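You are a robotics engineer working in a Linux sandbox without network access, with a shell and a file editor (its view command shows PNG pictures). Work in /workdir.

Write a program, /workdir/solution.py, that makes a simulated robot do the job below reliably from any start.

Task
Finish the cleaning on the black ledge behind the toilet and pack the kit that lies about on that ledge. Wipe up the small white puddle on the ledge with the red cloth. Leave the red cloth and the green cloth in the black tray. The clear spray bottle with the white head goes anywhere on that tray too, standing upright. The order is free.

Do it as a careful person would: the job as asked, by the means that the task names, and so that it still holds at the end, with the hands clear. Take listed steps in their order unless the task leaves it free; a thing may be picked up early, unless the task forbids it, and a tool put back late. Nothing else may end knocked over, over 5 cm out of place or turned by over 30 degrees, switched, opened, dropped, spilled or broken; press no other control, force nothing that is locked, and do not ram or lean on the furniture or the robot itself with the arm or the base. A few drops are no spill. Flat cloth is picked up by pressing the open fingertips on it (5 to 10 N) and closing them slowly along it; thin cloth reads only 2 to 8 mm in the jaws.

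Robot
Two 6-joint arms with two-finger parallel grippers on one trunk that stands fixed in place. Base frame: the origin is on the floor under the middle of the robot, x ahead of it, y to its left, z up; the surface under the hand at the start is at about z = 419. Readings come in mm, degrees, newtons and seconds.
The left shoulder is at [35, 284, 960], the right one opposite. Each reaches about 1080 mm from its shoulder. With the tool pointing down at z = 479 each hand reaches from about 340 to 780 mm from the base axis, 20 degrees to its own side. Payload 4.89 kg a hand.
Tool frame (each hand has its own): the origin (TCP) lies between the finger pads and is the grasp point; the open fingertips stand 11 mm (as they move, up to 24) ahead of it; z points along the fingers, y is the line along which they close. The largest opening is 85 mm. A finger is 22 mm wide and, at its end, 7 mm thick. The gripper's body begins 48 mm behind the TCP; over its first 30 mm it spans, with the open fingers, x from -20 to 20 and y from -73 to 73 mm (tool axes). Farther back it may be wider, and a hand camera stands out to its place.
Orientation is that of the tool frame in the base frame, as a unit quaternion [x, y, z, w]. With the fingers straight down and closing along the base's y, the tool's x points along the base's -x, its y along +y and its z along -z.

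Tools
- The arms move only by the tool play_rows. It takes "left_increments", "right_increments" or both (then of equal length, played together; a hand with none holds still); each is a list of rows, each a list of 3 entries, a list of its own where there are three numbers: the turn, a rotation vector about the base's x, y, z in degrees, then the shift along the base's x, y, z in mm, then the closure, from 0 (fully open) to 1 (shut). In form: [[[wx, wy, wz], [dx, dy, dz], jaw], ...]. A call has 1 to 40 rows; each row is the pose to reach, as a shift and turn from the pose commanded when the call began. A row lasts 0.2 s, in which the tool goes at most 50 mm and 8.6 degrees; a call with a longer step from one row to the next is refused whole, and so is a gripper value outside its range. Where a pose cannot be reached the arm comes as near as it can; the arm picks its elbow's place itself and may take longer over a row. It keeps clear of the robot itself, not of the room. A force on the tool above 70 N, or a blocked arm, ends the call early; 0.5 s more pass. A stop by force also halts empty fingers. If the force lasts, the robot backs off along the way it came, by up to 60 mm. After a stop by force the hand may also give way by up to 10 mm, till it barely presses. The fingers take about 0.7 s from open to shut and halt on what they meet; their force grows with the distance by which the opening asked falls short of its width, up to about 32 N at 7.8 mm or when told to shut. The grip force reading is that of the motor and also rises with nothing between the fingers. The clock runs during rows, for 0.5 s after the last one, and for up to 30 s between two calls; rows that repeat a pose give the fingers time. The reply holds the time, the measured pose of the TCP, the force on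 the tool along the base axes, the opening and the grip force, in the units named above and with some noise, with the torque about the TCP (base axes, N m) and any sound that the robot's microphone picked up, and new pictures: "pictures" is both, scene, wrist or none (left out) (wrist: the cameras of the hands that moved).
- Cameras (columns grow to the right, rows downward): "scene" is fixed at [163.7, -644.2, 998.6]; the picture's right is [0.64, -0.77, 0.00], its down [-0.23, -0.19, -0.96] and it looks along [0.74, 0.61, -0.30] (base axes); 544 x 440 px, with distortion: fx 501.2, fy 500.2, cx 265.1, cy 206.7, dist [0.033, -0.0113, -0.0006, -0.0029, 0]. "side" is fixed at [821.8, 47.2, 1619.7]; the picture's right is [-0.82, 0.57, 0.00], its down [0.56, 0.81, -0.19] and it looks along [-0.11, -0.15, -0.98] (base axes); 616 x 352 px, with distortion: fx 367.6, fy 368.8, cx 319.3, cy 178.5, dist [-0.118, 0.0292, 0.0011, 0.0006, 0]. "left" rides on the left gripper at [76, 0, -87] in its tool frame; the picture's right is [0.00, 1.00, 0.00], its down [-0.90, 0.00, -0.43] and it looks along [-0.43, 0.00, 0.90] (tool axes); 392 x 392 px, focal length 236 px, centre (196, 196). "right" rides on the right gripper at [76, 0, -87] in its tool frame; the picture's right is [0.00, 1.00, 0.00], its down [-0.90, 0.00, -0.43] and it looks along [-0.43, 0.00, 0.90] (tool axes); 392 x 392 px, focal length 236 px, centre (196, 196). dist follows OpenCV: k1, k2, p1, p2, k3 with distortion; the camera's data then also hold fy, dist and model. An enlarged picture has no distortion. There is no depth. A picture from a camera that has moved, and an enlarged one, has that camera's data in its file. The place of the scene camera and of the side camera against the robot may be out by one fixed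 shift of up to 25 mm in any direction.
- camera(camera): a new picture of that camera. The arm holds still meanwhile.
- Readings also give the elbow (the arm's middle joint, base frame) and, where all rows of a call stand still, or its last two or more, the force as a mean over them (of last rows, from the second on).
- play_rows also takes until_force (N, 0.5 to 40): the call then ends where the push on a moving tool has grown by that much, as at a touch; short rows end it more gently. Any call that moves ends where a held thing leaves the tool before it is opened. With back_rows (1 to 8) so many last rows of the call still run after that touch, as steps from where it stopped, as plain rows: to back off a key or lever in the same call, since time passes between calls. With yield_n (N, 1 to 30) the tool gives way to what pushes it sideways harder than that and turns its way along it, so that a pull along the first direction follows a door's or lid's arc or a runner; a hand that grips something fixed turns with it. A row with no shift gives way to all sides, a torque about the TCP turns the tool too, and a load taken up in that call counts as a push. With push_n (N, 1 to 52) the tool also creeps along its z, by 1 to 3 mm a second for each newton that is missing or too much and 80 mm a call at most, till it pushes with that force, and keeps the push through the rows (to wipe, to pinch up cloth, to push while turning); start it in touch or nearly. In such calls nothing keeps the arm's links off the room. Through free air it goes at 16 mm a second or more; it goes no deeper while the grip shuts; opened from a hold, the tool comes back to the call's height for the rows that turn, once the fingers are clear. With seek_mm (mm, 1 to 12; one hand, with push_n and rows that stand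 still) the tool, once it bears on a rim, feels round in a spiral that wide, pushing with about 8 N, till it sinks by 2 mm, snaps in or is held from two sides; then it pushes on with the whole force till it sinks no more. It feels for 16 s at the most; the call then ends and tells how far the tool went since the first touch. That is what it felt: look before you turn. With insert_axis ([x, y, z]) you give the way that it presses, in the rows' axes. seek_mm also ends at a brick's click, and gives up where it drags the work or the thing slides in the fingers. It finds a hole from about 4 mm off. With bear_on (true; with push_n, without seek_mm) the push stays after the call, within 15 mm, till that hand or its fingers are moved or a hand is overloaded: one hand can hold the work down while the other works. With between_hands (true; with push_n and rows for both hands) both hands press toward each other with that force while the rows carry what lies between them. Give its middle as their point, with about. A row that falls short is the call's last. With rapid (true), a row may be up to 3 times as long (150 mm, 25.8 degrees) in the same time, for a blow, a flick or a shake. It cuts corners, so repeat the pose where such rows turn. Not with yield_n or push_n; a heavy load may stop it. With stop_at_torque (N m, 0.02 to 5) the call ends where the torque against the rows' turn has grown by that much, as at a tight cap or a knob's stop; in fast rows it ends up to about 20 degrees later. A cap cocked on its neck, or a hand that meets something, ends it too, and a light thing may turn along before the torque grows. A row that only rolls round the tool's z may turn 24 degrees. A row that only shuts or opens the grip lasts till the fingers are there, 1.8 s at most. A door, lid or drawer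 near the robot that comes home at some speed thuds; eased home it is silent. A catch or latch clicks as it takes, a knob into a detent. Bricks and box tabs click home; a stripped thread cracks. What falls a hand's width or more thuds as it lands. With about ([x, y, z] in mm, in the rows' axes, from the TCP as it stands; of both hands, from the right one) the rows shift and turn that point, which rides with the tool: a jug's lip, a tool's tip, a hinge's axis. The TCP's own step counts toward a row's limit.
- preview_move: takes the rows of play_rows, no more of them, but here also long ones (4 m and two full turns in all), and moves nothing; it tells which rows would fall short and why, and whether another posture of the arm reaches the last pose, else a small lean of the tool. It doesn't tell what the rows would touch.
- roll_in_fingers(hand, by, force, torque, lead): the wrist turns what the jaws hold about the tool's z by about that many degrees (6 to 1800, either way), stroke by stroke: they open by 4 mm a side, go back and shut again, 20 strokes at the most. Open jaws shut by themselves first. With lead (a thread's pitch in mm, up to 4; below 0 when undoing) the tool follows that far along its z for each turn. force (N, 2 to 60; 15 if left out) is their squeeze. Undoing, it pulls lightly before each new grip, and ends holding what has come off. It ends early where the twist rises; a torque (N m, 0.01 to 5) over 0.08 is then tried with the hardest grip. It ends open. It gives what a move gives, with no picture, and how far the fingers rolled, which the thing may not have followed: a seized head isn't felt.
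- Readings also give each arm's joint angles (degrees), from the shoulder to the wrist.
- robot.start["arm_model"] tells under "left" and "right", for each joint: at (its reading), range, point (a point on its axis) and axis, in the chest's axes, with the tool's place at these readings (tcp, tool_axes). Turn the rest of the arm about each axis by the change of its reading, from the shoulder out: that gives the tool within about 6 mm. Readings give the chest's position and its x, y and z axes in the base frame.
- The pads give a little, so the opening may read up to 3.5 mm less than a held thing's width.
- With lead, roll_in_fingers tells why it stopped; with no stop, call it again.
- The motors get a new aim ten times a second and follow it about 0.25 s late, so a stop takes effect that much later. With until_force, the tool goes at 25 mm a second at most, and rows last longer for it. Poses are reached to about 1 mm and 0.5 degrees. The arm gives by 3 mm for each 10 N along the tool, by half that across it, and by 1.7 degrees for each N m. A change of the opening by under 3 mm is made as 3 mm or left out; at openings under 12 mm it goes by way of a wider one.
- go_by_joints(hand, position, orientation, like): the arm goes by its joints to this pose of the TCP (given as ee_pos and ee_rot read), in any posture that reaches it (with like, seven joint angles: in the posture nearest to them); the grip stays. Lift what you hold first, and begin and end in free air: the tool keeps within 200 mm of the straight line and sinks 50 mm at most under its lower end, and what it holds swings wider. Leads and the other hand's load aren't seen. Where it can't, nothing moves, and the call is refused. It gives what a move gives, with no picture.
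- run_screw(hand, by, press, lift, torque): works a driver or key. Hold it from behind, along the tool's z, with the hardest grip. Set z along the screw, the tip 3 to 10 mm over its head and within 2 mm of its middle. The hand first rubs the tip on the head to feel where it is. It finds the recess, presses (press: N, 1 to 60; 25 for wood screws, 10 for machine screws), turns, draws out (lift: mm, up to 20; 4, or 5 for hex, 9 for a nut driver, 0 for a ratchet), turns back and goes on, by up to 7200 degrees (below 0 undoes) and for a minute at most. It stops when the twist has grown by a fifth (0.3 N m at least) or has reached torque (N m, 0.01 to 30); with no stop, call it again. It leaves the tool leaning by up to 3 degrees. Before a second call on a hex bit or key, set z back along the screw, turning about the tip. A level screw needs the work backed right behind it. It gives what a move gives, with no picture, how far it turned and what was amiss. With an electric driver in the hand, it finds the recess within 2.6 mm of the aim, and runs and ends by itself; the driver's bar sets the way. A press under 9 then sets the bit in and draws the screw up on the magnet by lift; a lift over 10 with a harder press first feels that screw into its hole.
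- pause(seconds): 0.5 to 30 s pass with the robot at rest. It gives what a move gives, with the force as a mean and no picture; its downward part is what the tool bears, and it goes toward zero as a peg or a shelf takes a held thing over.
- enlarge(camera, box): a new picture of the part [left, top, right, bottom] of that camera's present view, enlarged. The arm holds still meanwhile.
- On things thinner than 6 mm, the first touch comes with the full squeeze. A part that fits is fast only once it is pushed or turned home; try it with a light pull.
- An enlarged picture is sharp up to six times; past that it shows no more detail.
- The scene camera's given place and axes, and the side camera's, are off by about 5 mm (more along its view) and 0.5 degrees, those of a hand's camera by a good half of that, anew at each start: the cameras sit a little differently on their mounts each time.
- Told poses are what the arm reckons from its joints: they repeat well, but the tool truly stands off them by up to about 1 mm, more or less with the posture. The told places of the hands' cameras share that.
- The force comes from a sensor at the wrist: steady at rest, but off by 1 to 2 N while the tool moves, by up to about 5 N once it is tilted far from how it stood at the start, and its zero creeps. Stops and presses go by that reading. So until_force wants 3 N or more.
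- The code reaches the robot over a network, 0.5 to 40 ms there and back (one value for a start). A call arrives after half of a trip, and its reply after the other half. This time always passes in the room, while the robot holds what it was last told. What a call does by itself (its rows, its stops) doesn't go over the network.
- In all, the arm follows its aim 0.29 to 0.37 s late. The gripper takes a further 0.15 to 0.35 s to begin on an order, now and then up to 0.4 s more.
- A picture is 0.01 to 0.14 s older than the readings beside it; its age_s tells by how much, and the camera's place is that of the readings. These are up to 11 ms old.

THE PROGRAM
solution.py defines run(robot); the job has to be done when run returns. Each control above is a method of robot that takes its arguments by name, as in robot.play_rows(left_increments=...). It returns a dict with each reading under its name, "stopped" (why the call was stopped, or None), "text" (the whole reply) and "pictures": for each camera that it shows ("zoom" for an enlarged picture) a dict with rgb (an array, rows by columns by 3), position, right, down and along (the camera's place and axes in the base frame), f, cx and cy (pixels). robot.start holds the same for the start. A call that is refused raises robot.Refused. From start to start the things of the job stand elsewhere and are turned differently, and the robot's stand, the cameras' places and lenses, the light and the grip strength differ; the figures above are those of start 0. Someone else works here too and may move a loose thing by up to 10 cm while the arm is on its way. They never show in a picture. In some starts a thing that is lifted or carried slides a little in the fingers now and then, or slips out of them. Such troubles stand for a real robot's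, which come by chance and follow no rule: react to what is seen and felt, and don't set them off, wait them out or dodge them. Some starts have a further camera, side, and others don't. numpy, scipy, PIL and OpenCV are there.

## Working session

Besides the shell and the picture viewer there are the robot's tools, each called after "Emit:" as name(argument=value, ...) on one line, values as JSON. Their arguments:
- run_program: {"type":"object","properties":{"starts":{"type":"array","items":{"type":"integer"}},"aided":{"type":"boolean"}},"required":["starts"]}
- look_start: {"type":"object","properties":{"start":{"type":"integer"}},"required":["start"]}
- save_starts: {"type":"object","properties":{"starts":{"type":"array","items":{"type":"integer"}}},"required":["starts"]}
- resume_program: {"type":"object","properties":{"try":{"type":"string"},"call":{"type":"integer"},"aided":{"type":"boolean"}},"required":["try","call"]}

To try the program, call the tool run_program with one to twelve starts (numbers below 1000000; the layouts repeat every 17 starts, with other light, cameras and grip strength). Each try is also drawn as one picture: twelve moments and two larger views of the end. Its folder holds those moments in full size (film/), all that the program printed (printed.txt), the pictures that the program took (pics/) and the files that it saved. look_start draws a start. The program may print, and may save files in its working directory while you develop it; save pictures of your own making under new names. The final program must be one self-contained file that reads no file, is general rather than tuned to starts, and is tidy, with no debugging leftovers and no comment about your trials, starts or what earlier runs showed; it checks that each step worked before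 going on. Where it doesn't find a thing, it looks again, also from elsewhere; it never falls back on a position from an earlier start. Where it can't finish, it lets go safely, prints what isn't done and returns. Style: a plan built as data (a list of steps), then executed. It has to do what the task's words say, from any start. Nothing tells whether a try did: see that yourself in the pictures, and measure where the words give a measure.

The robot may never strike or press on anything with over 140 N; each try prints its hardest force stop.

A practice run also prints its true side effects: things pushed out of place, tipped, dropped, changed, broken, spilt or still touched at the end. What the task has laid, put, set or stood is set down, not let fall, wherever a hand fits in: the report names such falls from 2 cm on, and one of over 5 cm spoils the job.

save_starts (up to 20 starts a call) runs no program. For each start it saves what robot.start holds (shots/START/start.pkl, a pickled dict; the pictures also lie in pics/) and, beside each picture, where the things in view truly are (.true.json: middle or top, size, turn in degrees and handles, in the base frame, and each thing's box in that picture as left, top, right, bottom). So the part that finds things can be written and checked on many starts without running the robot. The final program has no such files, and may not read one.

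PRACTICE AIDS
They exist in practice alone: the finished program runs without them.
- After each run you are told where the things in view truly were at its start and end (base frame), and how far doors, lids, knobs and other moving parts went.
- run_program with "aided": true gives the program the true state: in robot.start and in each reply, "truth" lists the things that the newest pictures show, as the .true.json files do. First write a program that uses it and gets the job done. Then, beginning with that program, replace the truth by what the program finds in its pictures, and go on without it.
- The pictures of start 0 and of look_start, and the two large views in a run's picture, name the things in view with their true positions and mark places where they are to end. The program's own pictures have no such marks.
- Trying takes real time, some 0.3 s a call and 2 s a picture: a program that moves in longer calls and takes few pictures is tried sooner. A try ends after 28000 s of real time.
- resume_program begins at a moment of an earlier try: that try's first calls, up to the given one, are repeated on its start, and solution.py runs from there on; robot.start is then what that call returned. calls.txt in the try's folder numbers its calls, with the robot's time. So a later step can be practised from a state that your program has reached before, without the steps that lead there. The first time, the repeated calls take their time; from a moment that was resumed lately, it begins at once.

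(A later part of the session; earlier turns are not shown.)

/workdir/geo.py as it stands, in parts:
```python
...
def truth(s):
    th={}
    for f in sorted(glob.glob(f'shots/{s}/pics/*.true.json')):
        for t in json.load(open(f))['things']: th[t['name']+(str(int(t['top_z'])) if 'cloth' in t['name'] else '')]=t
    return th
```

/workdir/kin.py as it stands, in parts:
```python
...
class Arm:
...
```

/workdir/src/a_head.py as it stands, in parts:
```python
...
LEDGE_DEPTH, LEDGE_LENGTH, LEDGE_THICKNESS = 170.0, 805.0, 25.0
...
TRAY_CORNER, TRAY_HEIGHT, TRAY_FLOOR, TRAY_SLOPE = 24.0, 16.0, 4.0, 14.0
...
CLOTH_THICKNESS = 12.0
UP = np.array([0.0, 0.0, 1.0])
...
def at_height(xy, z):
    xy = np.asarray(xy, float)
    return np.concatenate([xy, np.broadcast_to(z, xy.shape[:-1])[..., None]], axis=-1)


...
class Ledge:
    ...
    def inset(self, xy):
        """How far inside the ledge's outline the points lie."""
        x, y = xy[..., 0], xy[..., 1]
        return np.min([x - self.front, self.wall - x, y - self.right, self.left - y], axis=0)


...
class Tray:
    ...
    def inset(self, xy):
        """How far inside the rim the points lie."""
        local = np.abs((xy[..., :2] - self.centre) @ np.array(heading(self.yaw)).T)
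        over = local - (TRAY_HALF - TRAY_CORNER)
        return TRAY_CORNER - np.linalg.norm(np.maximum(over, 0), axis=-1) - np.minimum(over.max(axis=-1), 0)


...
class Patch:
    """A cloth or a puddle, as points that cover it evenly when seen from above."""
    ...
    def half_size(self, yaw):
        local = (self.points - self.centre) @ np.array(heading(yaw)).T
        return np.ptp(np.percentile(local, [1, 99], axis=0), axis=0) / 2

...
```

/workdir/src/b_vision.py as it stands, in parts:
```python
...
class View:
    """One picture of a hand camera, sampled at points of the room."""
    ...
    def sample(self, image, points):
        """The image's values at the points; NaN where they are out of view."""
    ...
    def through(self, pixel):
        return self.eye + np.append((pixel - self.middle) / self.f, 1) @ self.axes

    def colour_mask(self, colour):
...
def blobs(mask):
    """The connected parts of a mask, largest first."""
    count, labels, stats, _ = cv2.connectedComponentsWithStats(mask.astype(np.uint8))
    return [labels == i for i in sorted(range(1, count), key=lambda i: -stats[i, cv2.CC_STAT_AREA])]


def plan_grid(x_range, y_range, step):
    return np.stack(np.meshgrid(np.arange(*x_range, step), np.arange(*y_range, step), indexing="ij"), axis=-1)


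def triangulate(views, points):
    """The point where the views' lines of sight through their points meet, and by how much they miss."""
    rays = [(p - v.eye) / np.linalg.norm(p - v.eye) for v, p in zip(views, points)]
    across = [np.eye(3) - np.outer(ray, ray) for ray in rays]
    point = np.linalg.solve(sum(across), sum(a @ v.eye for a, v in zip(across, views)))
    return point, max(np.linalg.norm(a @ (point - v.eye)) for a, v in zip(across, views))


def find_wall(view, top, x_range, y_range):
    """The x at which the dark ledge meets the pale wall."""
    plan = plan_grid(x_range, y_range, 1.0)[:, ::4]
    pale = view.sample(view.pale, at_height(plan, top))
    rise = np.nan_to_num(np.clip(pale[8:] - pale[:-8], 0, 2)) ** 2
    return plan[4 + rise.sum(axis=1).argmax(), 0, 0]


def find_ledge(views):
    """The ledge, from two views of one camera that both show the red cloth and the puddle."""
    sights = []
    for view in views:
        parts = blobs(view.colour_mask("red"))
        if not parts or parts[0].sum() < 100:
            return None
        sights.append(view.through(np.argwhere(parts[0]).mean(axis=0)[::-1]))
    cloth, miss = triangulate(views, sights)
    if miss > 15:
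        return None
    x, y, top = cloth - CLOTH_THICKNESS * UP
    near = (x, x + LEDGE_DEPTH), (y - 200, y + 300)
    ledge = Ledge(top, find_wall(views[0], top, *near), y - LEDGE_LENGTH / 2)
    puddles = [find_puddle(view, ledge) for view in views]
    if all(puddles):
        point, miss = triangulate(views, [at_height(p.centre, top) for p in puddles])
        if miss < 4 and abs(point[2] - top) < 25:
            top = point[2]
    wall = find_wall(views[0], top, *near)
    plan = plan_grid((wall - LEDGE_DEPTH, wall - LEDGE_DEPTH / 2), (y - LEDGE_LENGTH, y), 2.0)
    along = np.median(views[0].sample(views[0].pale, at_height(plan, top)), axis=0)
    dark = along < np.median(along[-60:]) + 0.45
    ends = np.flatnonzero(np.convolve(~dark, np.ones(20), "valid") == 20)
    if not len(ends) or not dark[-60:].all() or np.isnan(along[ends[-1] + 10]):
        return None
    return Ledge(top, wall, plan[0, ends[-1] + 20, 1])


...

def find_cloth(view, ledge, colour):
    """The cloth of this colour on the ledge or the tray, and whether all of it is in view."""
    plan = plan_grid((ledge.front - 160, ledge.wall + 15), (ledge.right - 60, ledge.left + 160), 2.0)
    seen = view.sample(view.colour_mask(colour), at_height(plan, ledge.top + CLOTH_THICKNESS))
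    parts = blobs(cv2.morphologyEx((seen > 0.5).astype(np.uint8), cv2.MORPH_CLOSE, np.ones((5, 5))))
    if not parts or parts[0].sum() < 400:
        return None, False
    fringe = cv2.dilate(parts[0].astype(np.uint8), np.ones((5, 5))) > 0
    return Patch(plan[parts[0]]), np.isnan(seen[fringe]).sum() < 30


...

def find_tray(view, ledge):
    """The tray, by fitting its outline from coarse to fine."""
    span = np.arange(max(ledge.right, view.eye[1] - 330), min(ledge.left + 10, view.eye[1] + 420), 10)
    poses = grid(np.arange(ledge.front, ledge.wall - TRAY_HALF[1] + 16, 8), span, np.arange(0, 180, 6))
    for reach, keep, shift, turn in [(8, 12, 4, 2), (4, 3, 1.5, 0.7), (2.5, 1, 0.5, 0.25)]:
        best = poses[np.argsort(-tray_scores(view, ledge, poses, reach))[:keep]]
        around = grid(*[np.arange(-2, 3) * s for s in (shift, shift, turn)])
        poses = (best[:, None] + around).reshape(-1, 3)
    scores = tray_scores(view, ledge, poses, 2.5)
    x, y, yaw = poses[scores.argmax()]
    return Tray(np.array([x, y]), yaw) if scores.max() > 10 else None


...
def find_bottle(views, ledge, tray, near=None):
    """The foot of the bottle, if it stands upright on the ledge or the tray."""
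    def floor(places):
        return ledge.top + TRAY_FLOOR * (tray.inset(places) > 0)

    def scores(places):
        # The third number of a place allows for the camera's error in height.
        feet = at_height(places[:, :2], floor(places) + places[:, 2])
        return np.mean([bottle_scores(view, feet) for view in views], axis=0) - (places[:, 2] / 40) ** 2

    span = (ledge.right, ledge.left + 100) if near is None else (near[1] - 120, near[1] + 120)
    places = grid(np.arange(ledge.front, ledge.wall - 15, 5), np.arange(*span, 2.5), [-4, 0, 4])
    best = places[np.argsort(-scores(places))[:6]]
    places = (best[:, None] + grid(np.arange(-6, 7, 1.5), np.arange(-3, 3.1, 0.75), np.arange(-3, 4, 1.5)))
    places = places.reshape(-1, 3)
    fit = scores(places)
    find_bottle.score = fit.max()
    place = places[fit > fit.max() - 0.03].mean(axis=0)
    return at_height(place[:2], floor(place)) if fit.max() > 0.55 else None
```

```bash
cd /workdir && cat dev.py kin.py tv.py e5.py; ls runs; nproc
```

```text
import numpy as np, pickle, cv2, time
from scipy.spatial.transform import Rotation as Rot
def rotm(a,deg):
    return Rot.from_rotvec(np.asarray(a,float)*np.radians(deg)).as_matrix()
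def tool(tilt,yaw=0,roll=0):
    return rotm([0,0,1],yaw)@rotm([0,1,0],-tilt)@np.diag([-1.,1,-1])@rotm([0,0,1],roll)
class Dev:
    def __init__(s,robot):
        s.t0=time.time(); s.r=robot; s.last=robot.start; s.jaw={h:float(np.clip(1-robot.start[h+'_opening']/85.3,0,1)) for h in('left','right')}; s.n=0; s.log=[]
        for h in s.jaw:
            if robot.start[h+'_gripper_force']>10: s.jaw[h]=1.0
        s.truth=robot.start.get('truth'); s.cams=dict(robot.start.get('pictures') or {})
    def pose(s,h):
        return np.array(s.last[h+'_ee_pos']),Rot.from_quat(s.last[h+'_ee_rot']).as_matrix()
    def say(s,h,tag):
        l=s.last
        print(f"[{time.time()-s.t0:.0f}] {tag}: t={l['time_s']} pos={l[h+'_ee_pos']} F={l[h+'_force']} T={l[h+'_wrist_torque']} open={l[h+'_opening']} g={l[h+'_gripper_force']} stop={str(l['stopped'])[:90]}")
        ex=[x for x in l['text'].split('\n') if not x.startswith(('left_','right_','time_s','chest','right joints','left joints','stopped in'))]
        if ex: print('    ',ex)
    def rows(s,h,rows,tag='',**k):
        t=time.time()
        s.last=s.r.play_rows(**{h+'_increments':rows},pictures='none',**k); s.jaw[h]=rows[-1][2]
        s.say(h,tag); return s.last
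    def move(s,h,p=None,R=None,v=35,jaw=None,tag='move',**k):
        p0,R0=s.pose(h); p=p0 if p is None else np.array(p,float); R=R0 if R is None else R
        w=Rot.from_matrix(R@R0.T).as_rotvec(degrees=True); d=p-p0
        n=int(max(1,np.ceil(max(np.linalg.norm(d)/v,np.linalg.norm(w)/7))))
        j=s.jaw[h] if jaw is None else jaw
        if n>40:
            s.move(h,p0+d*40/n,Rot.from_rotvec(w*40/n,degrees=True).as_matrix()@R0,v*1.001,jaw,tag,**k)
            if s.last['stopped']: return s.last
            return s.move(h,p,R,v,jaw,tag,**k)
        return s.rows(h,[[list(w*i/n),list(d*i/n),j] for i in range(1,n+1)],tag,**k)
    def rel(s,h,d,**k): return s.move(h,s.pose(h)[0]+np.array(d,float),**k)
    def grip(s,h,j,n=1,**k):
        j0=s.jaw[h]
        return s.rows(h,[[[0,0,0],[0,0,0],j0+(j-j0)*i/n] for i in range(1,n+1)],'grip',**k)
    def keep(s,name,r,key):
        p=r['pictures'][key]; s.n+=1
        fn=f'p{s.n:02d}_{name}'
        cv2.imwrite(fn+'.png',p['rgb'][:,:,::-1]); pickle.dump((p,r.get('truth')),open(fn+'.pkl','wb'))
        if r.get('truth'): s.truth=r['truth']
        return p
    def cam(s,c,name=''): return s.keep(c+name,s.r.camera(camera=c),c)
    def zoom(s,c,box,name=''): return s.keep(c+'z'+name,s.r.enlarge(camera=c,box=[int(b) for b in box]),'zoom')
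    def tr(s,key):
        for t in s.truth or []:
            if key in t['name']: print('   TRUTH',{k:v for k,v in t.items() if k not in('own_corners','box')})
    def zoom_at(s,c,P,half,name=''):
        if c not in s.cams or c in('left','right'): s.cams[c]=s.r.camera(camera=c)['pictures'][c]
        p=s.cams[c]
        d=np.array(P)-p['position']; z=d@p['along']; u=p['cx']+p['f']*d@p['right']/z; v=p['cy']+p['f']*d@p['down']/z
        r=half*p['f']/z; H,W=p['rgb'].shape[:2]
        return s.zoom(c,[max(0,u-r),max(0,v-r),min(W,u+r),min(H,v+r)],name)
import numpy as np, pickle
from scipy.spatial.transform import Rotation as Rot
def rotm(a,deg):
    return Rot.from_rotvec(np.asarray(a,float)*np.radians(deg)).as_matrix()
def tool(tilt,yaw=0,roll=0):
    return rotm([0,0,1],yaw)@rotm([0,1,0],-tilt)@np.diag([-1.,1,-1])@rotm([0,0,1],roll)
class Arm:
    def __init__(s,start,side):
        m=start['arm_model'][side]; k=[0,1,3,4,5,6]
        C=np.array(start['chest axes']).T; c=np.array(start['chest position'])
        s.at=np.array(m['at'])[k]; s.rng=np.array(m['range'])[k]
        s.pt=np.array(m['point'])[k]@C.T+c; s.ax=np.array(m['axis'])[k]@C.T
        s.ax/=np.linalg.norm(s.ax,axis=1)[:,None]
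        s.tcp=C@np.array(m['tcp'])+c; s.R=C@np.array(m['tool_axes']).T
    def fk(s,q):
        R=np.eye(3); t=np.zeros(3); P=[];A=[]
        for p,a,d in zip(s.pt,s.ax,np.radians(q-s.at)):
            P.append(R@p+t);A.append(R@a)
            K=np.array([[0,-a[2],a[1]],[a[2],0,-a[0]],[-a[1],a[0],0]])
            r=np.eye(3)+np.sin(d)*K+(1-np.cos(d))*K@K
            t=t+R@(p-r@p); R=R@r
        return R@s.tcp+t,R@s.R,np.array(P),np.array(A)
    def ik(s,p,R,q=None,n=60):
        q=(s.at if q is None else q).copy()
        for i in range(n):
            pp,RR,P,A=s.fk(q)
            e=np.r_[p-pp,200*Rot.from_matrix(R@RR.T).as_rotvec()]
            if np.linalg.norm(e)<0.3: return q,True
            J=np.vstack([np.cross(A,pp-P).T,200*A.T])
            dq=np.degrees(J.T@np.linalg.solve(J@J.T+25*np.eye(6),e))
            dq*=min(1,15/np.abs(dq).max())
            q=np.clip(q+dq,s.rng[:,0],s.rng[:,1])
        return q,False
import glob,pickle,time,sys
exec(open('src/a_head.py').read()+open('src/b_vision.py').read())
np.set_printoptions(precision=1,suppress=True,linewidth=200)
def V(r,n): return View(pickle.load(open(glob.glob(f'{r}/p*_{n}.pkl')[0],'rb'))[0])
mode=sys.argv[1]
for r in sorted(glob.glob('runs/00[67]_*')):
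    o,T=pickle.load(open(r+'/truth.pkl','rb')); L=Ledge(589,942+o[0],-560+o[1]); tr=Tray(np.array(T['tray']['centre'][:2]),T['tray']['yaw'])
    out=[r[-2:]]; t=time.time()
    if mode=='ledge':
        for pair in(('right_survey','right_red'),('right_survey','left_survey')):
            l=find_ledge([V(r,n) for n in pair]); out.append(l and np.array([l.top-589,l.wall-L.wall,l.right-L.right]))
        for n in('right_red','left_tray','right_survey'): out.append(round(find_wall(V(r,n),589,(L.wall-40,L.wall+40),(L.right,L.left))-L.wall))
        for n in('right_red','right_survey','left_survey'):
            p=find_puddle(V(r,n),L); out.append(p and (p.centre-o[:2],len(p.points)))
    if mode=='tray':
        for n in('left_tray','left_survey','right_tray'):
            v=V(r,n); f=find_tray(v,L); out.append(f and np.r_[f.centre-tr.centre,(f.yaw-tr.yaw+90)%180-90,tray_scores(v,L,np.array([[*f.centre,f.yaw]]),2.5)])
        v=V(r,'right_green'); f=find_tray(v,L); out.append(f and tray_scores(v,L,np.array([[*f.centre,f.yaw]]),2.5))
    if mode=='bottle':
        b=np.array([870,-335])+o[:2]
        for ns in(['right_survey'],['right_botA'],['right_botB'],['right_botA','right_botB'],['right_red'],['left_tray'],['right_tray']):
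            f=find_bottle([V(r,n) for n in ns],L,tr); out.append(f'{None if f is None else f[:2]-b} {find_bottle.score:.2f}')
    if mode=='cloth':
        for n,c,ref in(('right_red','red',(860,-241)),('right_survey','red',(860,-241)),('right_green','green',(864,-463)),('right_survey','green',(864,-463))):
            p,w=find_cloth(V(r,n),L,c); out.append(np.r_[p.centre-ref-o[:2],p.half_size(0),w])
    print(*out,f'{time.time()-t:.1f}s')
def run(robot):
    Dev.say=lambda s,h,t: s.last["stopped"] and print(s.last["stopped"])
    d=Dev(robot)
    T={t['name']+(str(int(t['top_z'])) if 'cloth' in t['name'] else ''):t for t in d.truth}
    b=np.array(T['plain spray bottle']['centre']); o=b-[870,-335,671]; tr=np.array(T['tray']['centre'])
    pickle.dump((o,T),open('truth.pkl','wb'))
    for c in('left','right'): d.keep(c+'_start',robot.start,c)
    def both(L,R):
        k={}; n=1; W={}
        for h,(p,Rr) in(('left',L),('right',R)):
            p0,R0=d.pose(h); W[h]=(Rot.from_matrix(Rr@R0.T).as_rotvec(degrees=True),np.array(p)-p0)
            n=max(n,int(np.ceil(max(np.linalg.norm(W[h][0])/7,np.linalg.norm(W[h][1])/40))))
        d.last=robot.play_rows(**{h+'_increments':[[list(W[h][0]*i/n),list(W[h][1]*i/n),0] for i in range(1,n+1)] for h in W},pictures='none')
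        d.say('left','L');d.say('right','R')
    both(([560,200,860],tool(30)),([560,-250,860],tool(30)))
    d.cam('left','_survey'); d.cam('right','_survey')
    f=772+o[0]
    both(([f-10,max(tr[1],150),840],tool(10)),([f-10,-430+o[1],840],tool(10)))
    d.cam('left','_tray'); d.cam('right','_green')
    both(([620,300,860],tool(10)),([f-10,-200+o[1],840],tool(10,10)))
    d.cam('right','_red')
    d.move('right',[f-60,min(tr[1]-60,60),840],tool(10,25)); d.cam('right','_tray')
    g=np.array([b[0],b[1],686])
    d.move('right',[f-40,b[1],840],tool(10))
    R=tool(60,-25); d.move('right',g-150*R[:,2],R); d.cam('right','_botA')
    R=tool(60,10); d.move('right',g-110*R[:,2],R); d.cam('right','_botB')
002_start0
003_start0
004_start0
005_start0
006_start17
006_start20
006_start30
006_start33
007_start18
007_start19
007_start21
007_start22
007_start23
007_start24
007_start25
007_start26
007_start27
007_start28
007_start31
007_start32
2
```

View /workdir/start0/pics/000_scene.png

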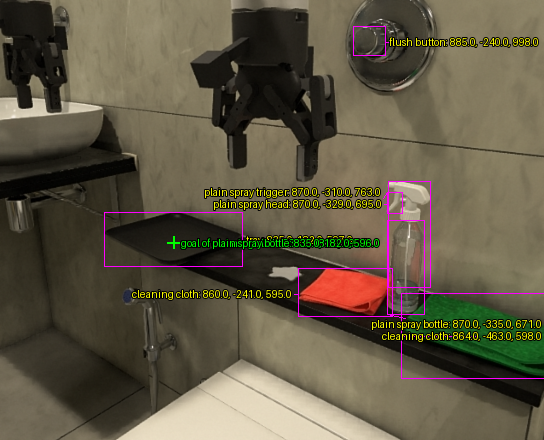

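```bash
cd /workdir && ls runs/006_start17 && python3 m.py v/a.png 4 392 runs/006_start17/p0[1-4]*.png runs/006_start33/p0[1-4]*.png runs/006_start30/p0[1-4]*.png && cat m.py
```

```text
calls.txt
film
film.png
p01_left_start.pkl
p01_left_start.png
p02_right_start.pkl
p02_right_start.png
p03_left_survey.pkl
p03_left_survey.png
p04_right_survey.pkl
p04_right_survey.png
p05_left_tray.pkl
p05_left_tray.png
p06_right_green.pkl
p06_right_green.png
p07_right_red.pkl
p07_right_red.png
p08_right_tray.pkl
p08_right_tray.png
p09_right_botA.pkl
p09_right_botA.png
p10_right_botB.pkl
p10_right_botB.png
pics
printed.txt
solution.py
truth.pkl
import sys,cv2,numpy as np,os
out=sys.argv[1]; cols=int(sys.argv[2]); S=int(sys.argv[3]); ims=[]
for f in sys.argv[4:]:
    im=cv2.imread(f); k=S/max(im.shape[:2]); im=cv2.resize(im,None,fx=k,fy=k,interpolation=cv2.INTER_AREA if k<1 else cv2.INTER_CUBIC)
    g=float(os.environ.get('G',1))
    if g!=1: im=(255*(im/255.)**g).astype(np.uint8)
    cv2.putText(im,os.path.basename(f)[:-4],(4,14),0,0.45,(0,255,255),1); ims.append(im)
H=max(i.shape[0] for i in ims)
cs=[]
for im in ims:
    c=np.zeros((H,S,3),np.uint8); c[:im.shape[0],:im.shape[1]]=im[:H,:S]; cs.append(c)
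while len(cs)%cols: cs.append(cs[0]*0)
cv2.imwrite(out,np.vstack([np.hstack(cs[i:i+cols]) for i in range(0,len(cs),cols)]))
```

View /workdir/v/a.png

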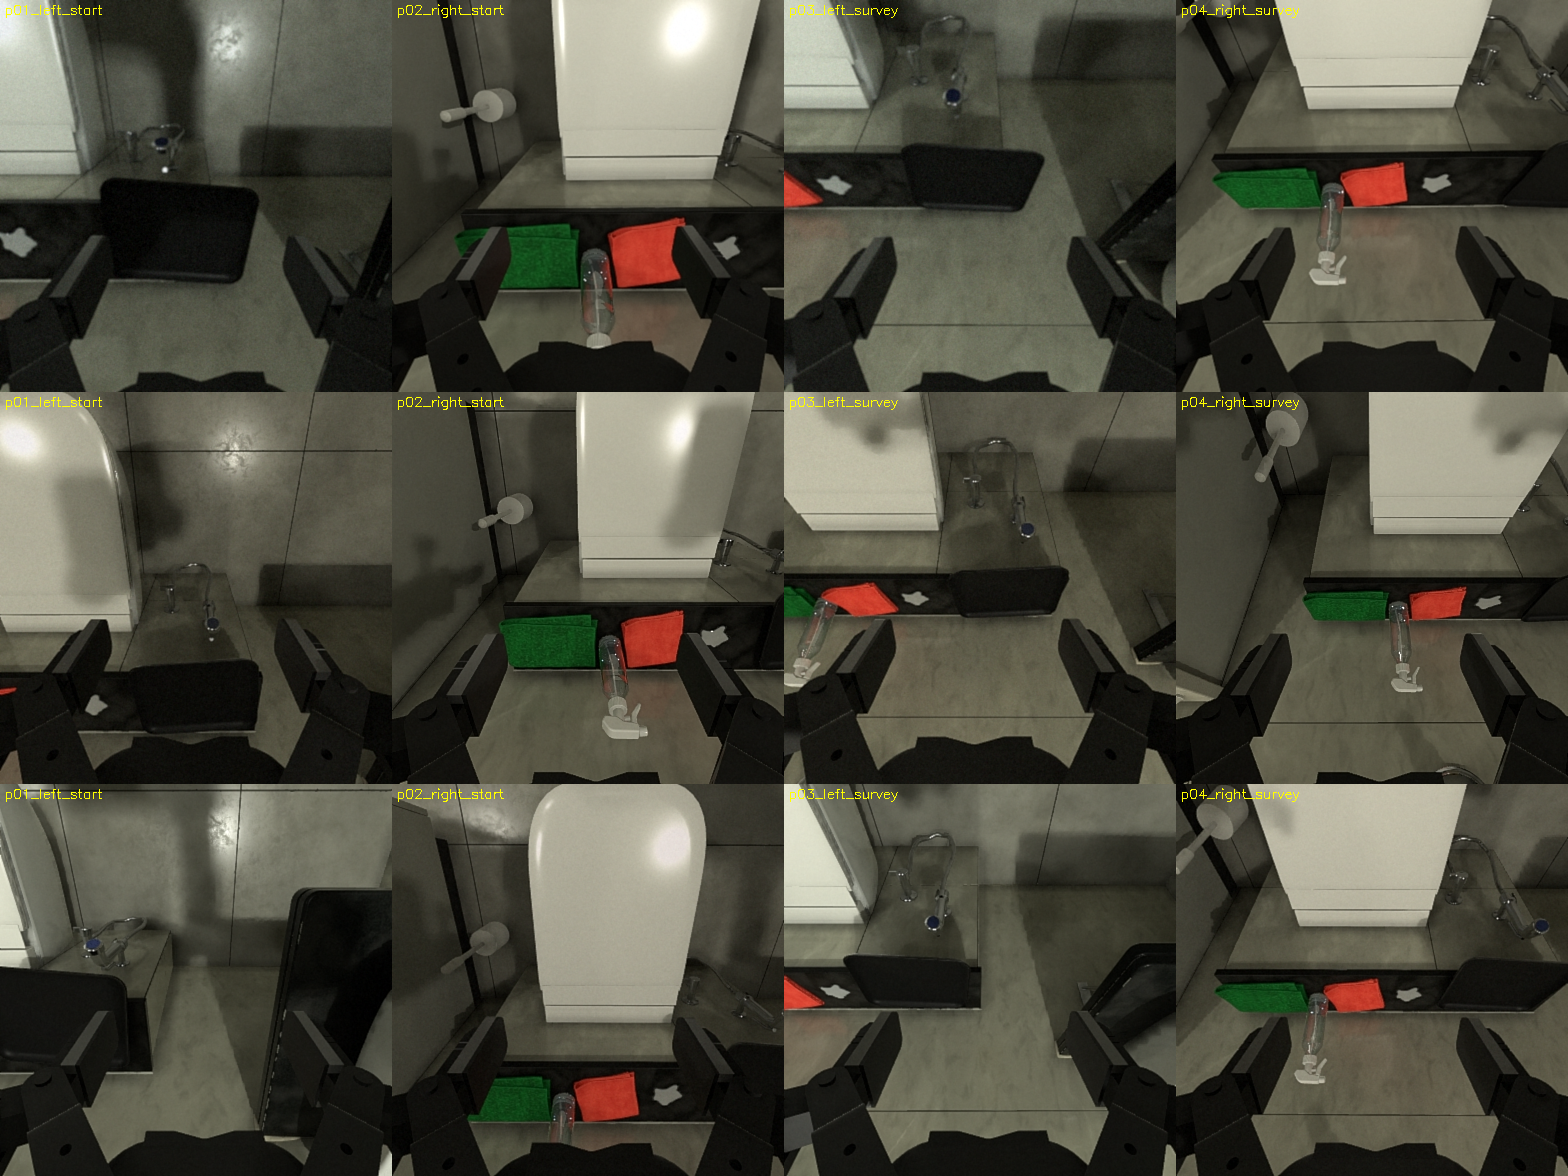

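```bash
cd /workdir && cat > t6.py <<'E'
import glob,pickle,time,sys
exec(open('src/a_head.py').read()+open('src/b_vision.py').read())
np.set_printoptions(precision=1,suppress=True,linewidth=200)
def V(r,n): return View(pickle.load(open(glob.glob(f'{r}/p*_{n}.pkl')[0],'rb'))[0])
ims=[]
for r in sorted(glob.glob('runs/00[67]_*')):
    o,T=pickle.load(open(r+'/truth.pkl','rb')); L=Ledge(589,942+o[0],-560+o[1])
    views=[V(r,'right_survey'),V(r,'right_red')]
    s=[v.through(np.argwhere(blobs(v.colour_mask('red'))[0]).mean(axis=0)[::-1]) for v in views]
    c,miss=triangulate(views,s)
    print(r[-2:],c-o,round(miss,1))
    v=views[0]
    plan=plan_grid((L.wall-260,L.wall+40),(L.right-120,L.right+900),2.0)
    p=v.sample(v.pale,at_height(plan,589))
    ims.append(np.clip(np.nan_to_num((p-2.3)/2.6)*255,0,255).astype(np.uint8))
cv2.imwrite('v/a.png',np.vstack([np.hstack(ims[i:i+3]) for i in range(0,15,3)]))
E
python3 t6.py
```

```text
17 [ 851.2 -241.7  589.8] 1.5
20 [ 847.1 -241.6  598.1] 3.0
30 [ 851.  -242.2  596.4] 0.8
33 [ 850.  -240.4  599.9] 1.5
18 [ 852.1 -239.8  596.4] 1.5
19 [ 848.9 -236.8  596. ] 1.5
21 [ 849.7 -236.8  594.7] 1.4
22 [ 852.1 -243.9  594.1] 1.8
23 [ 850.2 -241.4  601.7] 1.5
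24 [ 851.  -238.   594.8] 2.0
25 [ 852.1 -244.5  590. ] 1.6
26 [ 851.5 -245.3  596.6] 1.5
27 [ 849.5 -242.   594.2] 1.7
28 [ 851.5 -244.6  589.5] 1.1
31 [ 847.3 -237.7  595.9] 2.5
32 [ 849.6 -241.1  594.1] 2.3
```

View /workdir/v/a.png

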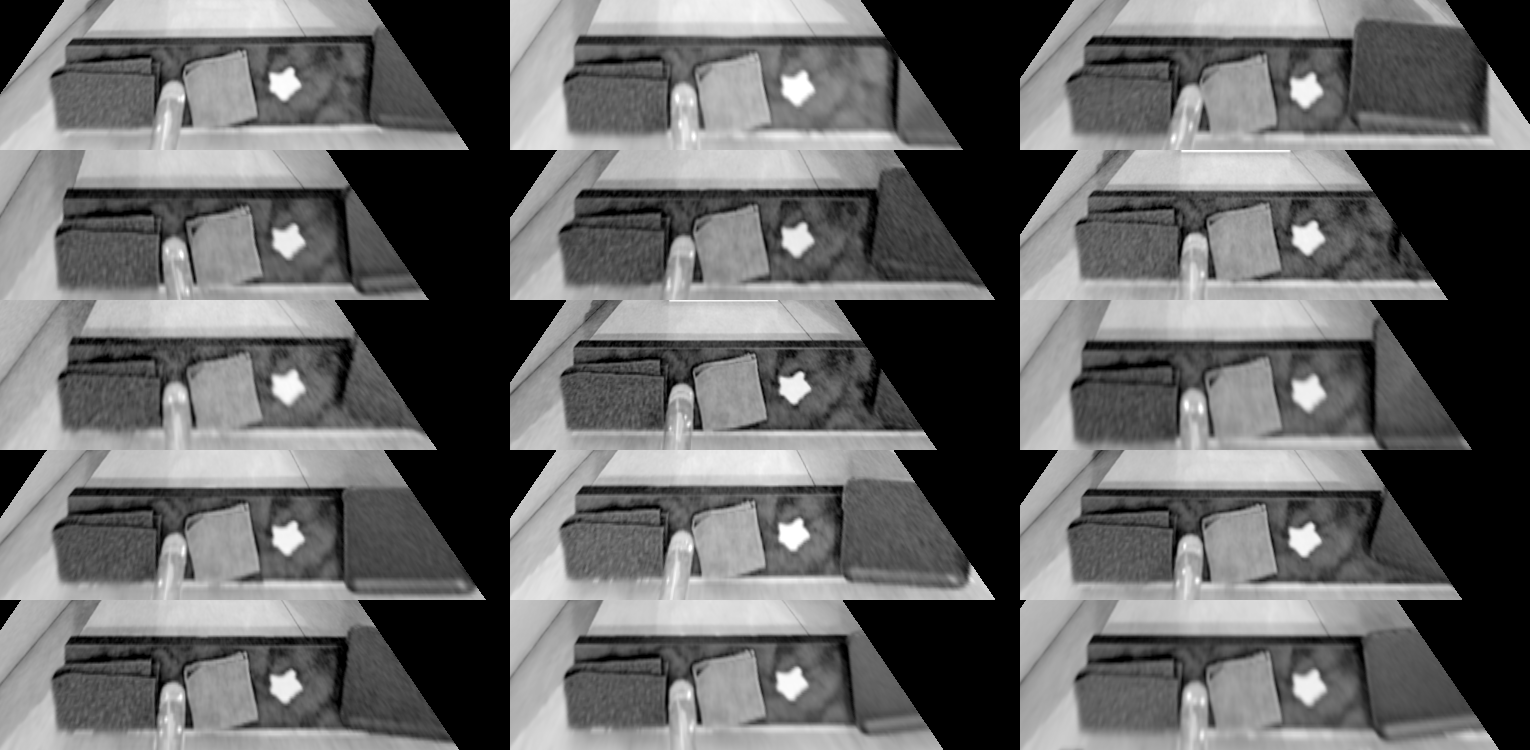

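```bash
cd /workdir && cat > t7.py <<'E'
import pickle,numpy as np
from kin import *
np.set_printoptions(precision=1,suppress=True,linewidth=200)
for s in (0,3,13):
  st=pickle.load(open(f'shots/{s}/start.pkl','rb'))
  for h in('left','right'):
    a=Arm(st,h); print(s,h,st['chest position'],st[h+'_ee_pos']); 
    if s==0: print(a.pt); print(a.ax*10); print(a.rng.T, a.at,a.tcp)
import json,glob
for t in json.load(open(glob.glob('shots/0/pics/*scene*.true.json')[0] if glob.glob('shots/0/pics/*scene*.true.json') else glob.glob('shots/0/*scene*.true.json')[0])):
    if 'tray' in t['name'] or 'bottle' in t['name']: print({k:v for k,v in t.items() if k not in('own_corners','box')})
import glob
for r in sorted(glob.glob('runs/00[67]_*'),key=lambda r:int(r[-2:])):
    o,T=pickle.load(open(r+'/truth.pkl','rb')); print(int(r[-2:])%17,o[:2],T['tray']['centre'][:2],T['tray']['yaw'])
E
python3 t7.py; ls shots/0 shots/0/*
```

```text
0 left [0.0, -0.0, 959.9] [581.5, 186.9, 901.1]
[[  60.1  420.   959.9]
 [  35.   284.3  959.9]
 [ 188.3  389.1 1364. ]
 [ 506.7  330.  1143. ]
 [ 483.4  205.2 1143. ]
 [ 581.7  186.9 1042.9]]
[[  0.    0.  -10. ]
 [  1.8   9.8   0. ]
 [  1.8   9.8   0. ]
 [ -1.8  -9.8   0. ]
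 [  9.8  -1.8  -0. ]
 [  0.    0.   10. ]]
[[-170.  -95.    2.  -66. -170. -175.]
 [ 170.  112.  164.  273.  170.  175.]] [ 10.5  18.1 106.3 124.3  90.   10.5] [581.6 186.9 900.9]
0 right [0.0, -0.0, 959.9] [580.7, -295.8, 869.3]
[[  59.9 -420.   959.9]
 [  62.6 -282.   959.9]
 [ 181.6 -415.3 1367.2]
 [ 478.6 -421.2 1111.4]
 [ 481.1 -294.2 1111.4]
 [ 580.9 -296.  1011.3]]
[[  0.    0.   10. ]
 [  0.2  10.    0. ]
 [  0.2  10.    0. ]
 [ -0.2 -10.    0. ]
 [-10.    0.2   0. ]
 [ -0.    0.  -10. ]]
[[-170.  -95.    2.  -66. -170. -175.]
 [ 170.  112.  164.  273.  170.  175.]] [ -1.1  16.6 114.1 130.6  89.9  -1.1] [ 580.7 -295.9  869.3]
3 left [0.2, 0.1, 959.9] [752.9, 249.9, 837.8]
3 right [0.2, 0.1, 959.9] [662.6, -346.1, 862.6]
13 left [0.0, 0.2, 960.1] [652.0, 190.0, 931.4]
13 right [0.0, 0.2, 960.1] [566.0, -307.4, 876.2]
shots/0/start.pkl

shots/0:
pics
start.pkl

shots/0/pics:
000_left.json
000_left.png
000_left.true.json
000_right.json
000_right.png
000_right.true.json
000_scene.json
000_scene.png
000_scene.true.json
000_side.json
000_side.png
000_side.true.jsonTraceback (most recent call last):
  File "/workdir/t7.py", line 11, in <module>
    if 'tray' in t['name'] or 'bottle' in t['name']: print({k:v for k,v in t.items() if k not in('own_corners','box')})
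                 ~^^^^^^^^
TypeError: string indices must be integers, not 'str'
```

```bash
cd /workdir && cat > t7.py <<'E'
import pickle,numpy as np,json,glob
j=json.load(open('shots/0/pics/000_scene.true.json'))
T=[v for v in j.values() if isinstance(v,list)][0]
for t in T:
    if 'tray' in t['name']: print({k:v for k,v in t.items() if k not in('own_corners','box')})
for r in sorted(glob.glob('runs/00[67]_*'),key=lambda r:int(r[-2:])):
    o,T=pickle.load(open(r+'/truth.pkl','rb')); print(int(r[-2:])%17,o[:2],T['tray']['centre'][:2],T['tray']['yaw'])
for s in range(17):
    st=pickle.load(open(f'shots/{s}/start.pkl','rb')); print(s,st['left_ee_pos'],st['right_ee_pos'],st['left_ee_rot'],end=' | ')
E
python3 t7.py
```

```text
{'name': 'tray', 'centre': [835.0, 182.0, 597.0], 'size': [255.0, 205.0, 16.0], 'yaw': -95.0, 'tilt': 0, 'foot_top_z': [589.0, 605.0]}
0 [0. 0.] [835.0, 182.0] -95.0
1 [50.  0.] [864.0, 159.0] -98.0
2 [-50.  50.] [769.0, 242.0] 79.0
3 [100. 100.] [919.0, 270.0] -2.0
4 [ 50. 100.] [869.0, 223.0] -103.0
5 [-50.  50.] [775.0, 221.0] -101.0
6 [100. 100.] [921.0, 206.0] 179.0
7 [50.  0.] [892.0, 117.0] -90.0
8 [50.  0.] [885.0, 105.0] -94.0
9 [ 0. 50.] [816.0, 199.0] -106.0
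10 [50. 50.] [882.0, 170.0] -97.0
11 [ 50. 100.] [879.0, 224.0] 96.0
13 [100. -50.] [909.0, 47.0] -95.0
14 [100.  50.] [923.0, 169.0] 97.0
15 [0. 0.] [843.0, 109.0] 90.0
16 [100. 150.] [925.0, 266.0] 95.0
0 [581.5, 186.9, 901.1] [580.7, -295.8, 869.3] [0.0, 1.0, 0.0, 0.0] | 1 [590.3, 155.4, 835.0] [581.8, -422.6, 930.8] [-0.001, 1.0, 0.002, -0.001] | 2 [587.9, 200.5, 856.2] [621.5, -298.3, 890.2] [-0.001, 1.0, 0.0, 0.0] | 3 [752.9, 249.9, 837.8] [662.6, -346.1, 862.6] [0.0, 1.0, -0.001, 0.0] | 4 [578.8, 185.8, 894.6] [686.0, -327.3, 902.2] [0.0, 1.0, 0.0, 0.001] | 5 [579.0, 208.4, 920.9] [632.0, -336.5, 867.5] [0.0, 1.0, 0.0, 0.0] | 6 [679.2, 281.3, 848.6] [677.6, -326.8, 893.9] [0.0, 1.0, 0.0, 0.001] | 7 [640.0, 90.8, 879.8] [563.7, -289.0, 876.2] [0.0, 1.0, 0.0, 0.0] | 8 [622.8, 133.3, 843.7] [640.8, -386.2, 850.2] [0.0, 1.0, 0.0, 0.0] | 9 [768.8, 209.9, 828.7] [686.3, -337.8, 921.4] [0.001, 1.0, 0.0, 0.0] | 10 [711.9, 171.2, 844.2] [553.8, -320.0, 934.8] [0.001, 1.0, 0.0, 0.0] | 11 [695.7, 220.4, 845.0] [676.5, -278.6, 890.1] [0.0, 1.0, 0.0, 0.0] | 12 [635.1, 179.5, 841.0] [630.5, -319.9, 893.7] [0.001, 1.0, 0.0, -0.001] | 13 [652.0, 190.0, 931.4] [566.0, -307.4, 876.2] [0.0, 1.0, 0.0, 0.0] | 14 [544.2, 131.8, 901.2] [623.2, -290.2, 888.8] [0.0, 1.0, 0.0, -0.001] | 15 [620.5, 143.0, 917.7] [583.4, -457.4, 911.8] [0.0, 1.0, 0.0, 0.0] | 16 [648.6, 288.0, 839.7] [641.8, -341.4, 867.4] [0.0, 1.0, 0.0, 0.0] | 
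```

```bash
cd /workdir && python3 - <<'E'
import re
p='src/b_vision.py'; s=open(p).read()
a=s.index('def find_ledge'); b=s.index('def find_cloth')
s=s[:a]+'''def find_right_end(view, top, front, y_range):
    """The y at which the ledge's dark front edge begins, or None if that is out of view."""
    plan = plan_grid((front - 6, front + 14), y_range, 2.0)
    pale = view.sample(view.pale, at_height(plan, top)).mean(axis=0)
    drop = np.nan_to_num(np.convolve(pale, [-1] * 10 + [1] * 10, "same") / 10)[10:-10]
    return plan[0, 10 + drop.argmax(), 1] if drop.max() > 0.5 else None


def find_ledge(views):
    """The ledge, from two views of one camera that show the red cloth and, for the exact height, the puddle."""
    parts = [blobs(view.colour_mask("red")) for view in views]
    if not all(part and part[0].sum() > 100 for part in parts):
        return None
    sights = [view.through(np.argwhere(part[0]).mean(axis=0)[::-1]) for view, part in zip(views, parts)]
    cloth, miss = triangulate(views, sights)
    if miss > 8:
        return None
    x, y, top = cloth - CLOTH_THICKNESS / 2 * UP
    near = (x, x + LEDGE_DEPTH), (y - 200, y + 300)
    rough = Ledge(top, find_wall(views[0], top, *near), y - LEDGE_LENGTH / 2)
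    puddles = [find_puddle(view, rough) for view in views]
    if all(puddles):
        point, miss = triangulate(views, [at_height(p.centre, top) for p in puddles])
        if miss < 4 and abs(point[2] - top) < 25:
            top = point[2]
    wall = find_wall(views[0], top, *near)
    right = find_right_end(views[0], top, wall - LEDGE_DEPTH, (y - LEDGE_LENGTH, y))
    return None if right is None else Ledge(top, wall, right)


def whiteness(view, ledge):
    """Points of the ledge's top, and how much paler than the bare ledge each one is."""
    plan = plan_grid((ledge.front + 4, ledge.wall - 6), (ledge.right, ledge.left), 1.0)
    points = at_height(plan, ledge.top)
    pale = view.sample(view.pale, points)
    bare = view.sample(cv2.dilate(view.colour_mask("red"), np.ones((5, 5))), points) == 0
    black = np.median(pale[bare]) if bare.any() else np.nan
    return plan, np.where(bare | np.isnan(pale), pale - black, 0)


def find_puddle(view, ledge):
    """White liquid with black ledge all round it."""
    plan, white = whiteness(view, ledge)
    for part in blobs(white > 1.0):
        if part.sum() < 300:
            break
        wide, wider = (cv2.dilate(part.astype(np.uint8), np.ones((k, k))) > 0 for k in (13, 25))
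        if not part[-1].any() and np.mean(white[wider & ~wide] < 0.7) > 0.85:
            return Patch(plan[part])
    return None


def liquid_left(view, ledge, puddle):
    """The area in square mm where the puddle was that is still white or out of view."""
    plan, white = whiteness(view, ledge)
    near = np.linalg.norm(plan - puddle.centre, axis=-1) < puddle.half_size(0).max() + 15
    return np.count_nonzero(near & ~(white < 1.1))


'''+s[b:]
s=s.replace('''    find_bottle.score = fit.max()
''','').replace('fit.max() > 0.55','fit.max() > 0.7')
s=s.replace('''    """The tray, by fitting its outline from coarse to fine."""''','''    """The best fit of the tray's outline, from coarse to fine, and its score."""''').replace('def find_tray','def fit_tray').replace('''Tray(np.array([x, y]), yaw) if scores.max() > 10 else None''','''Tray(np.array([x, y]), yaw), scores.max()''')
s=s.replace('''        return ledge.top + TRAY_FLOOR * (tray.inset(places) > 0)''','''        return floor_height(ledge, tray, places)''')
open(p,'w').write(s)
p='src/a_head.py'; s=open(p).read()
s=s.rstrip('\n')+'''


def floor_height(ledge, tray, xy):
    """The height of what a thing stands on at these points."""
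    return ledge.top + TRAY_FLOOR * (tray.inset(xy) > 0)


'''
open(p,'w').write(s)
E
head -c 200 src/b_vision.py; tail -n 22 src/a_head.py
cat > t6.py <<'E'
import glob,pickle,time,sys
exec(open('src/a_head.py').read()+open('src/b_vision.py').read())
np.set_printoptions(precision=1,suppress=True,linewidth=200)
def V(r,n): return View(pickle.load(open(glob.glob(f'{r}/p*_{n}.pkl')[0],'rb'))[0])
for r in sorted(glob.glob('runs/00[67]_*')):
    o,T=pickle.load(open(r+'/truth.pkl','rb')); L=Ledge(589,942+o[0],-560+o[1]); out=[r[-2:]]; t=time.time()
    for pair in(('right_survey','right_red'),('right_survey','left_survey')):
        l=find_ledge([V(r,n) for n in pair]); out.append(l and np.array([l.top-589,l.wall-L.wall,l.right-L.right]))
    p=find_puddle(V(r,'right_red'),L); out+=[p.centre-o[:2],len(p.points),liquid_left(V(r,'right_red'),L,p)]
    print(*out,f'{time.time()-t:.1f}')
E
python3 t6.py
```

```text
# ---------------------------------------------------------------- seeing

class View:
    """One picture of a hand camera, sampled at points of the room."""

    def __init__(self, picture):
       class Patch:
    """A cloth or a puddle, as points that cover it evenly when seen from above."""
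    points: np.ndarray

    @property
    def centre(self):
        return self.points.mean(axis=0)

    def half_size(self, yaw):
        local = (self.points - self.centre) @ np.array(heading(yaw)).T
        return np.ptp(np.percentile(local, [1, 99], axis=0), axis=0) / 2

    def distance(self, xy):
        some = self.points[::max(1, len(self.points) // 400)]
        return np.linalg.norm(xy[..., None, :2] - some, axis=-1).min(axis=-1)


def floor_height(ledge, tray, xy):
    """The height of what a thing stands on at these points."""
    return ledge.top + TRAY_FLOOR * (tray.inset(xy) > 0)


17 [-4.4 -0.8 13.3] None [ 852.4 -111. ] 2516 2456 0.1
20 [ 2.3 -2.9  9.4] [0.  1.2 7.7] [ 855.9 -109.3] 2581 2517 0.2
30 [ 3.7 -0.  12.8] [-30.3  66.8 -25.2] [ 858.  -109.2] 2594 2548 0.2
33 [ 4.  -1.   8.6] [ 4.2 -1.5 10.3] [ 859.2 -107.1] 2566 2514 0.2
18 [ 2.5  0.1 15.2] [-5.4 14.7  5.6] [ 858.  -107.9] 2598 2534 0.2
19 [ 1.9 -3.1 22.2] [-25.   35.4  -4. ] [ 855.7 -106.1] 2588 2515 0.2
21 [ 0.3 -4.3 18.2] [ 3.3 -9.5 21.1] [ 855.3 -105.9] 2621 2543 0.2
22 [-1.4  2.1  9.1] None [ 857.7 -112.7] 2472 2426 0.1
23 [6.7 0.2 7.6] [ 7.3 -1.1  9.4] [ 859.8 -107.5] 2707 2659 0.2
24 [ 0.6  1.  17. ] [ 2.6 -2.7 20. ] [ 856.3 -107.5] 2527 2475 0.2
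25 [-4.9  1.1  8.5] [-2.9 -2.  10.7] [ 854.9 -113.8] 2428 2387 0.1
26 [1.8 2.5 3.7] [-0.   4.6  2.7] [ 859.  -112.2] 2583 2537 0.2
27 [-1.2 -0.5 11. ] [ 0.1 -2.9 12. ] [ 855.2 -110.4] 2507 2457 0.2
28 [-6.6  1.5  6.4] [-1.3 -7.4 11. ] [ 853.8 -114.1] 2475 2413 0.2
31 [ 1.6 -6.7 19.3] [ 2.4 -7.6 19.5] [ 854.1 -105.7] 2657 2590 0.2
32 [-0.1 -0.4  9.9] None [ 855.4 -107.6] 2719 2661 0.1
```

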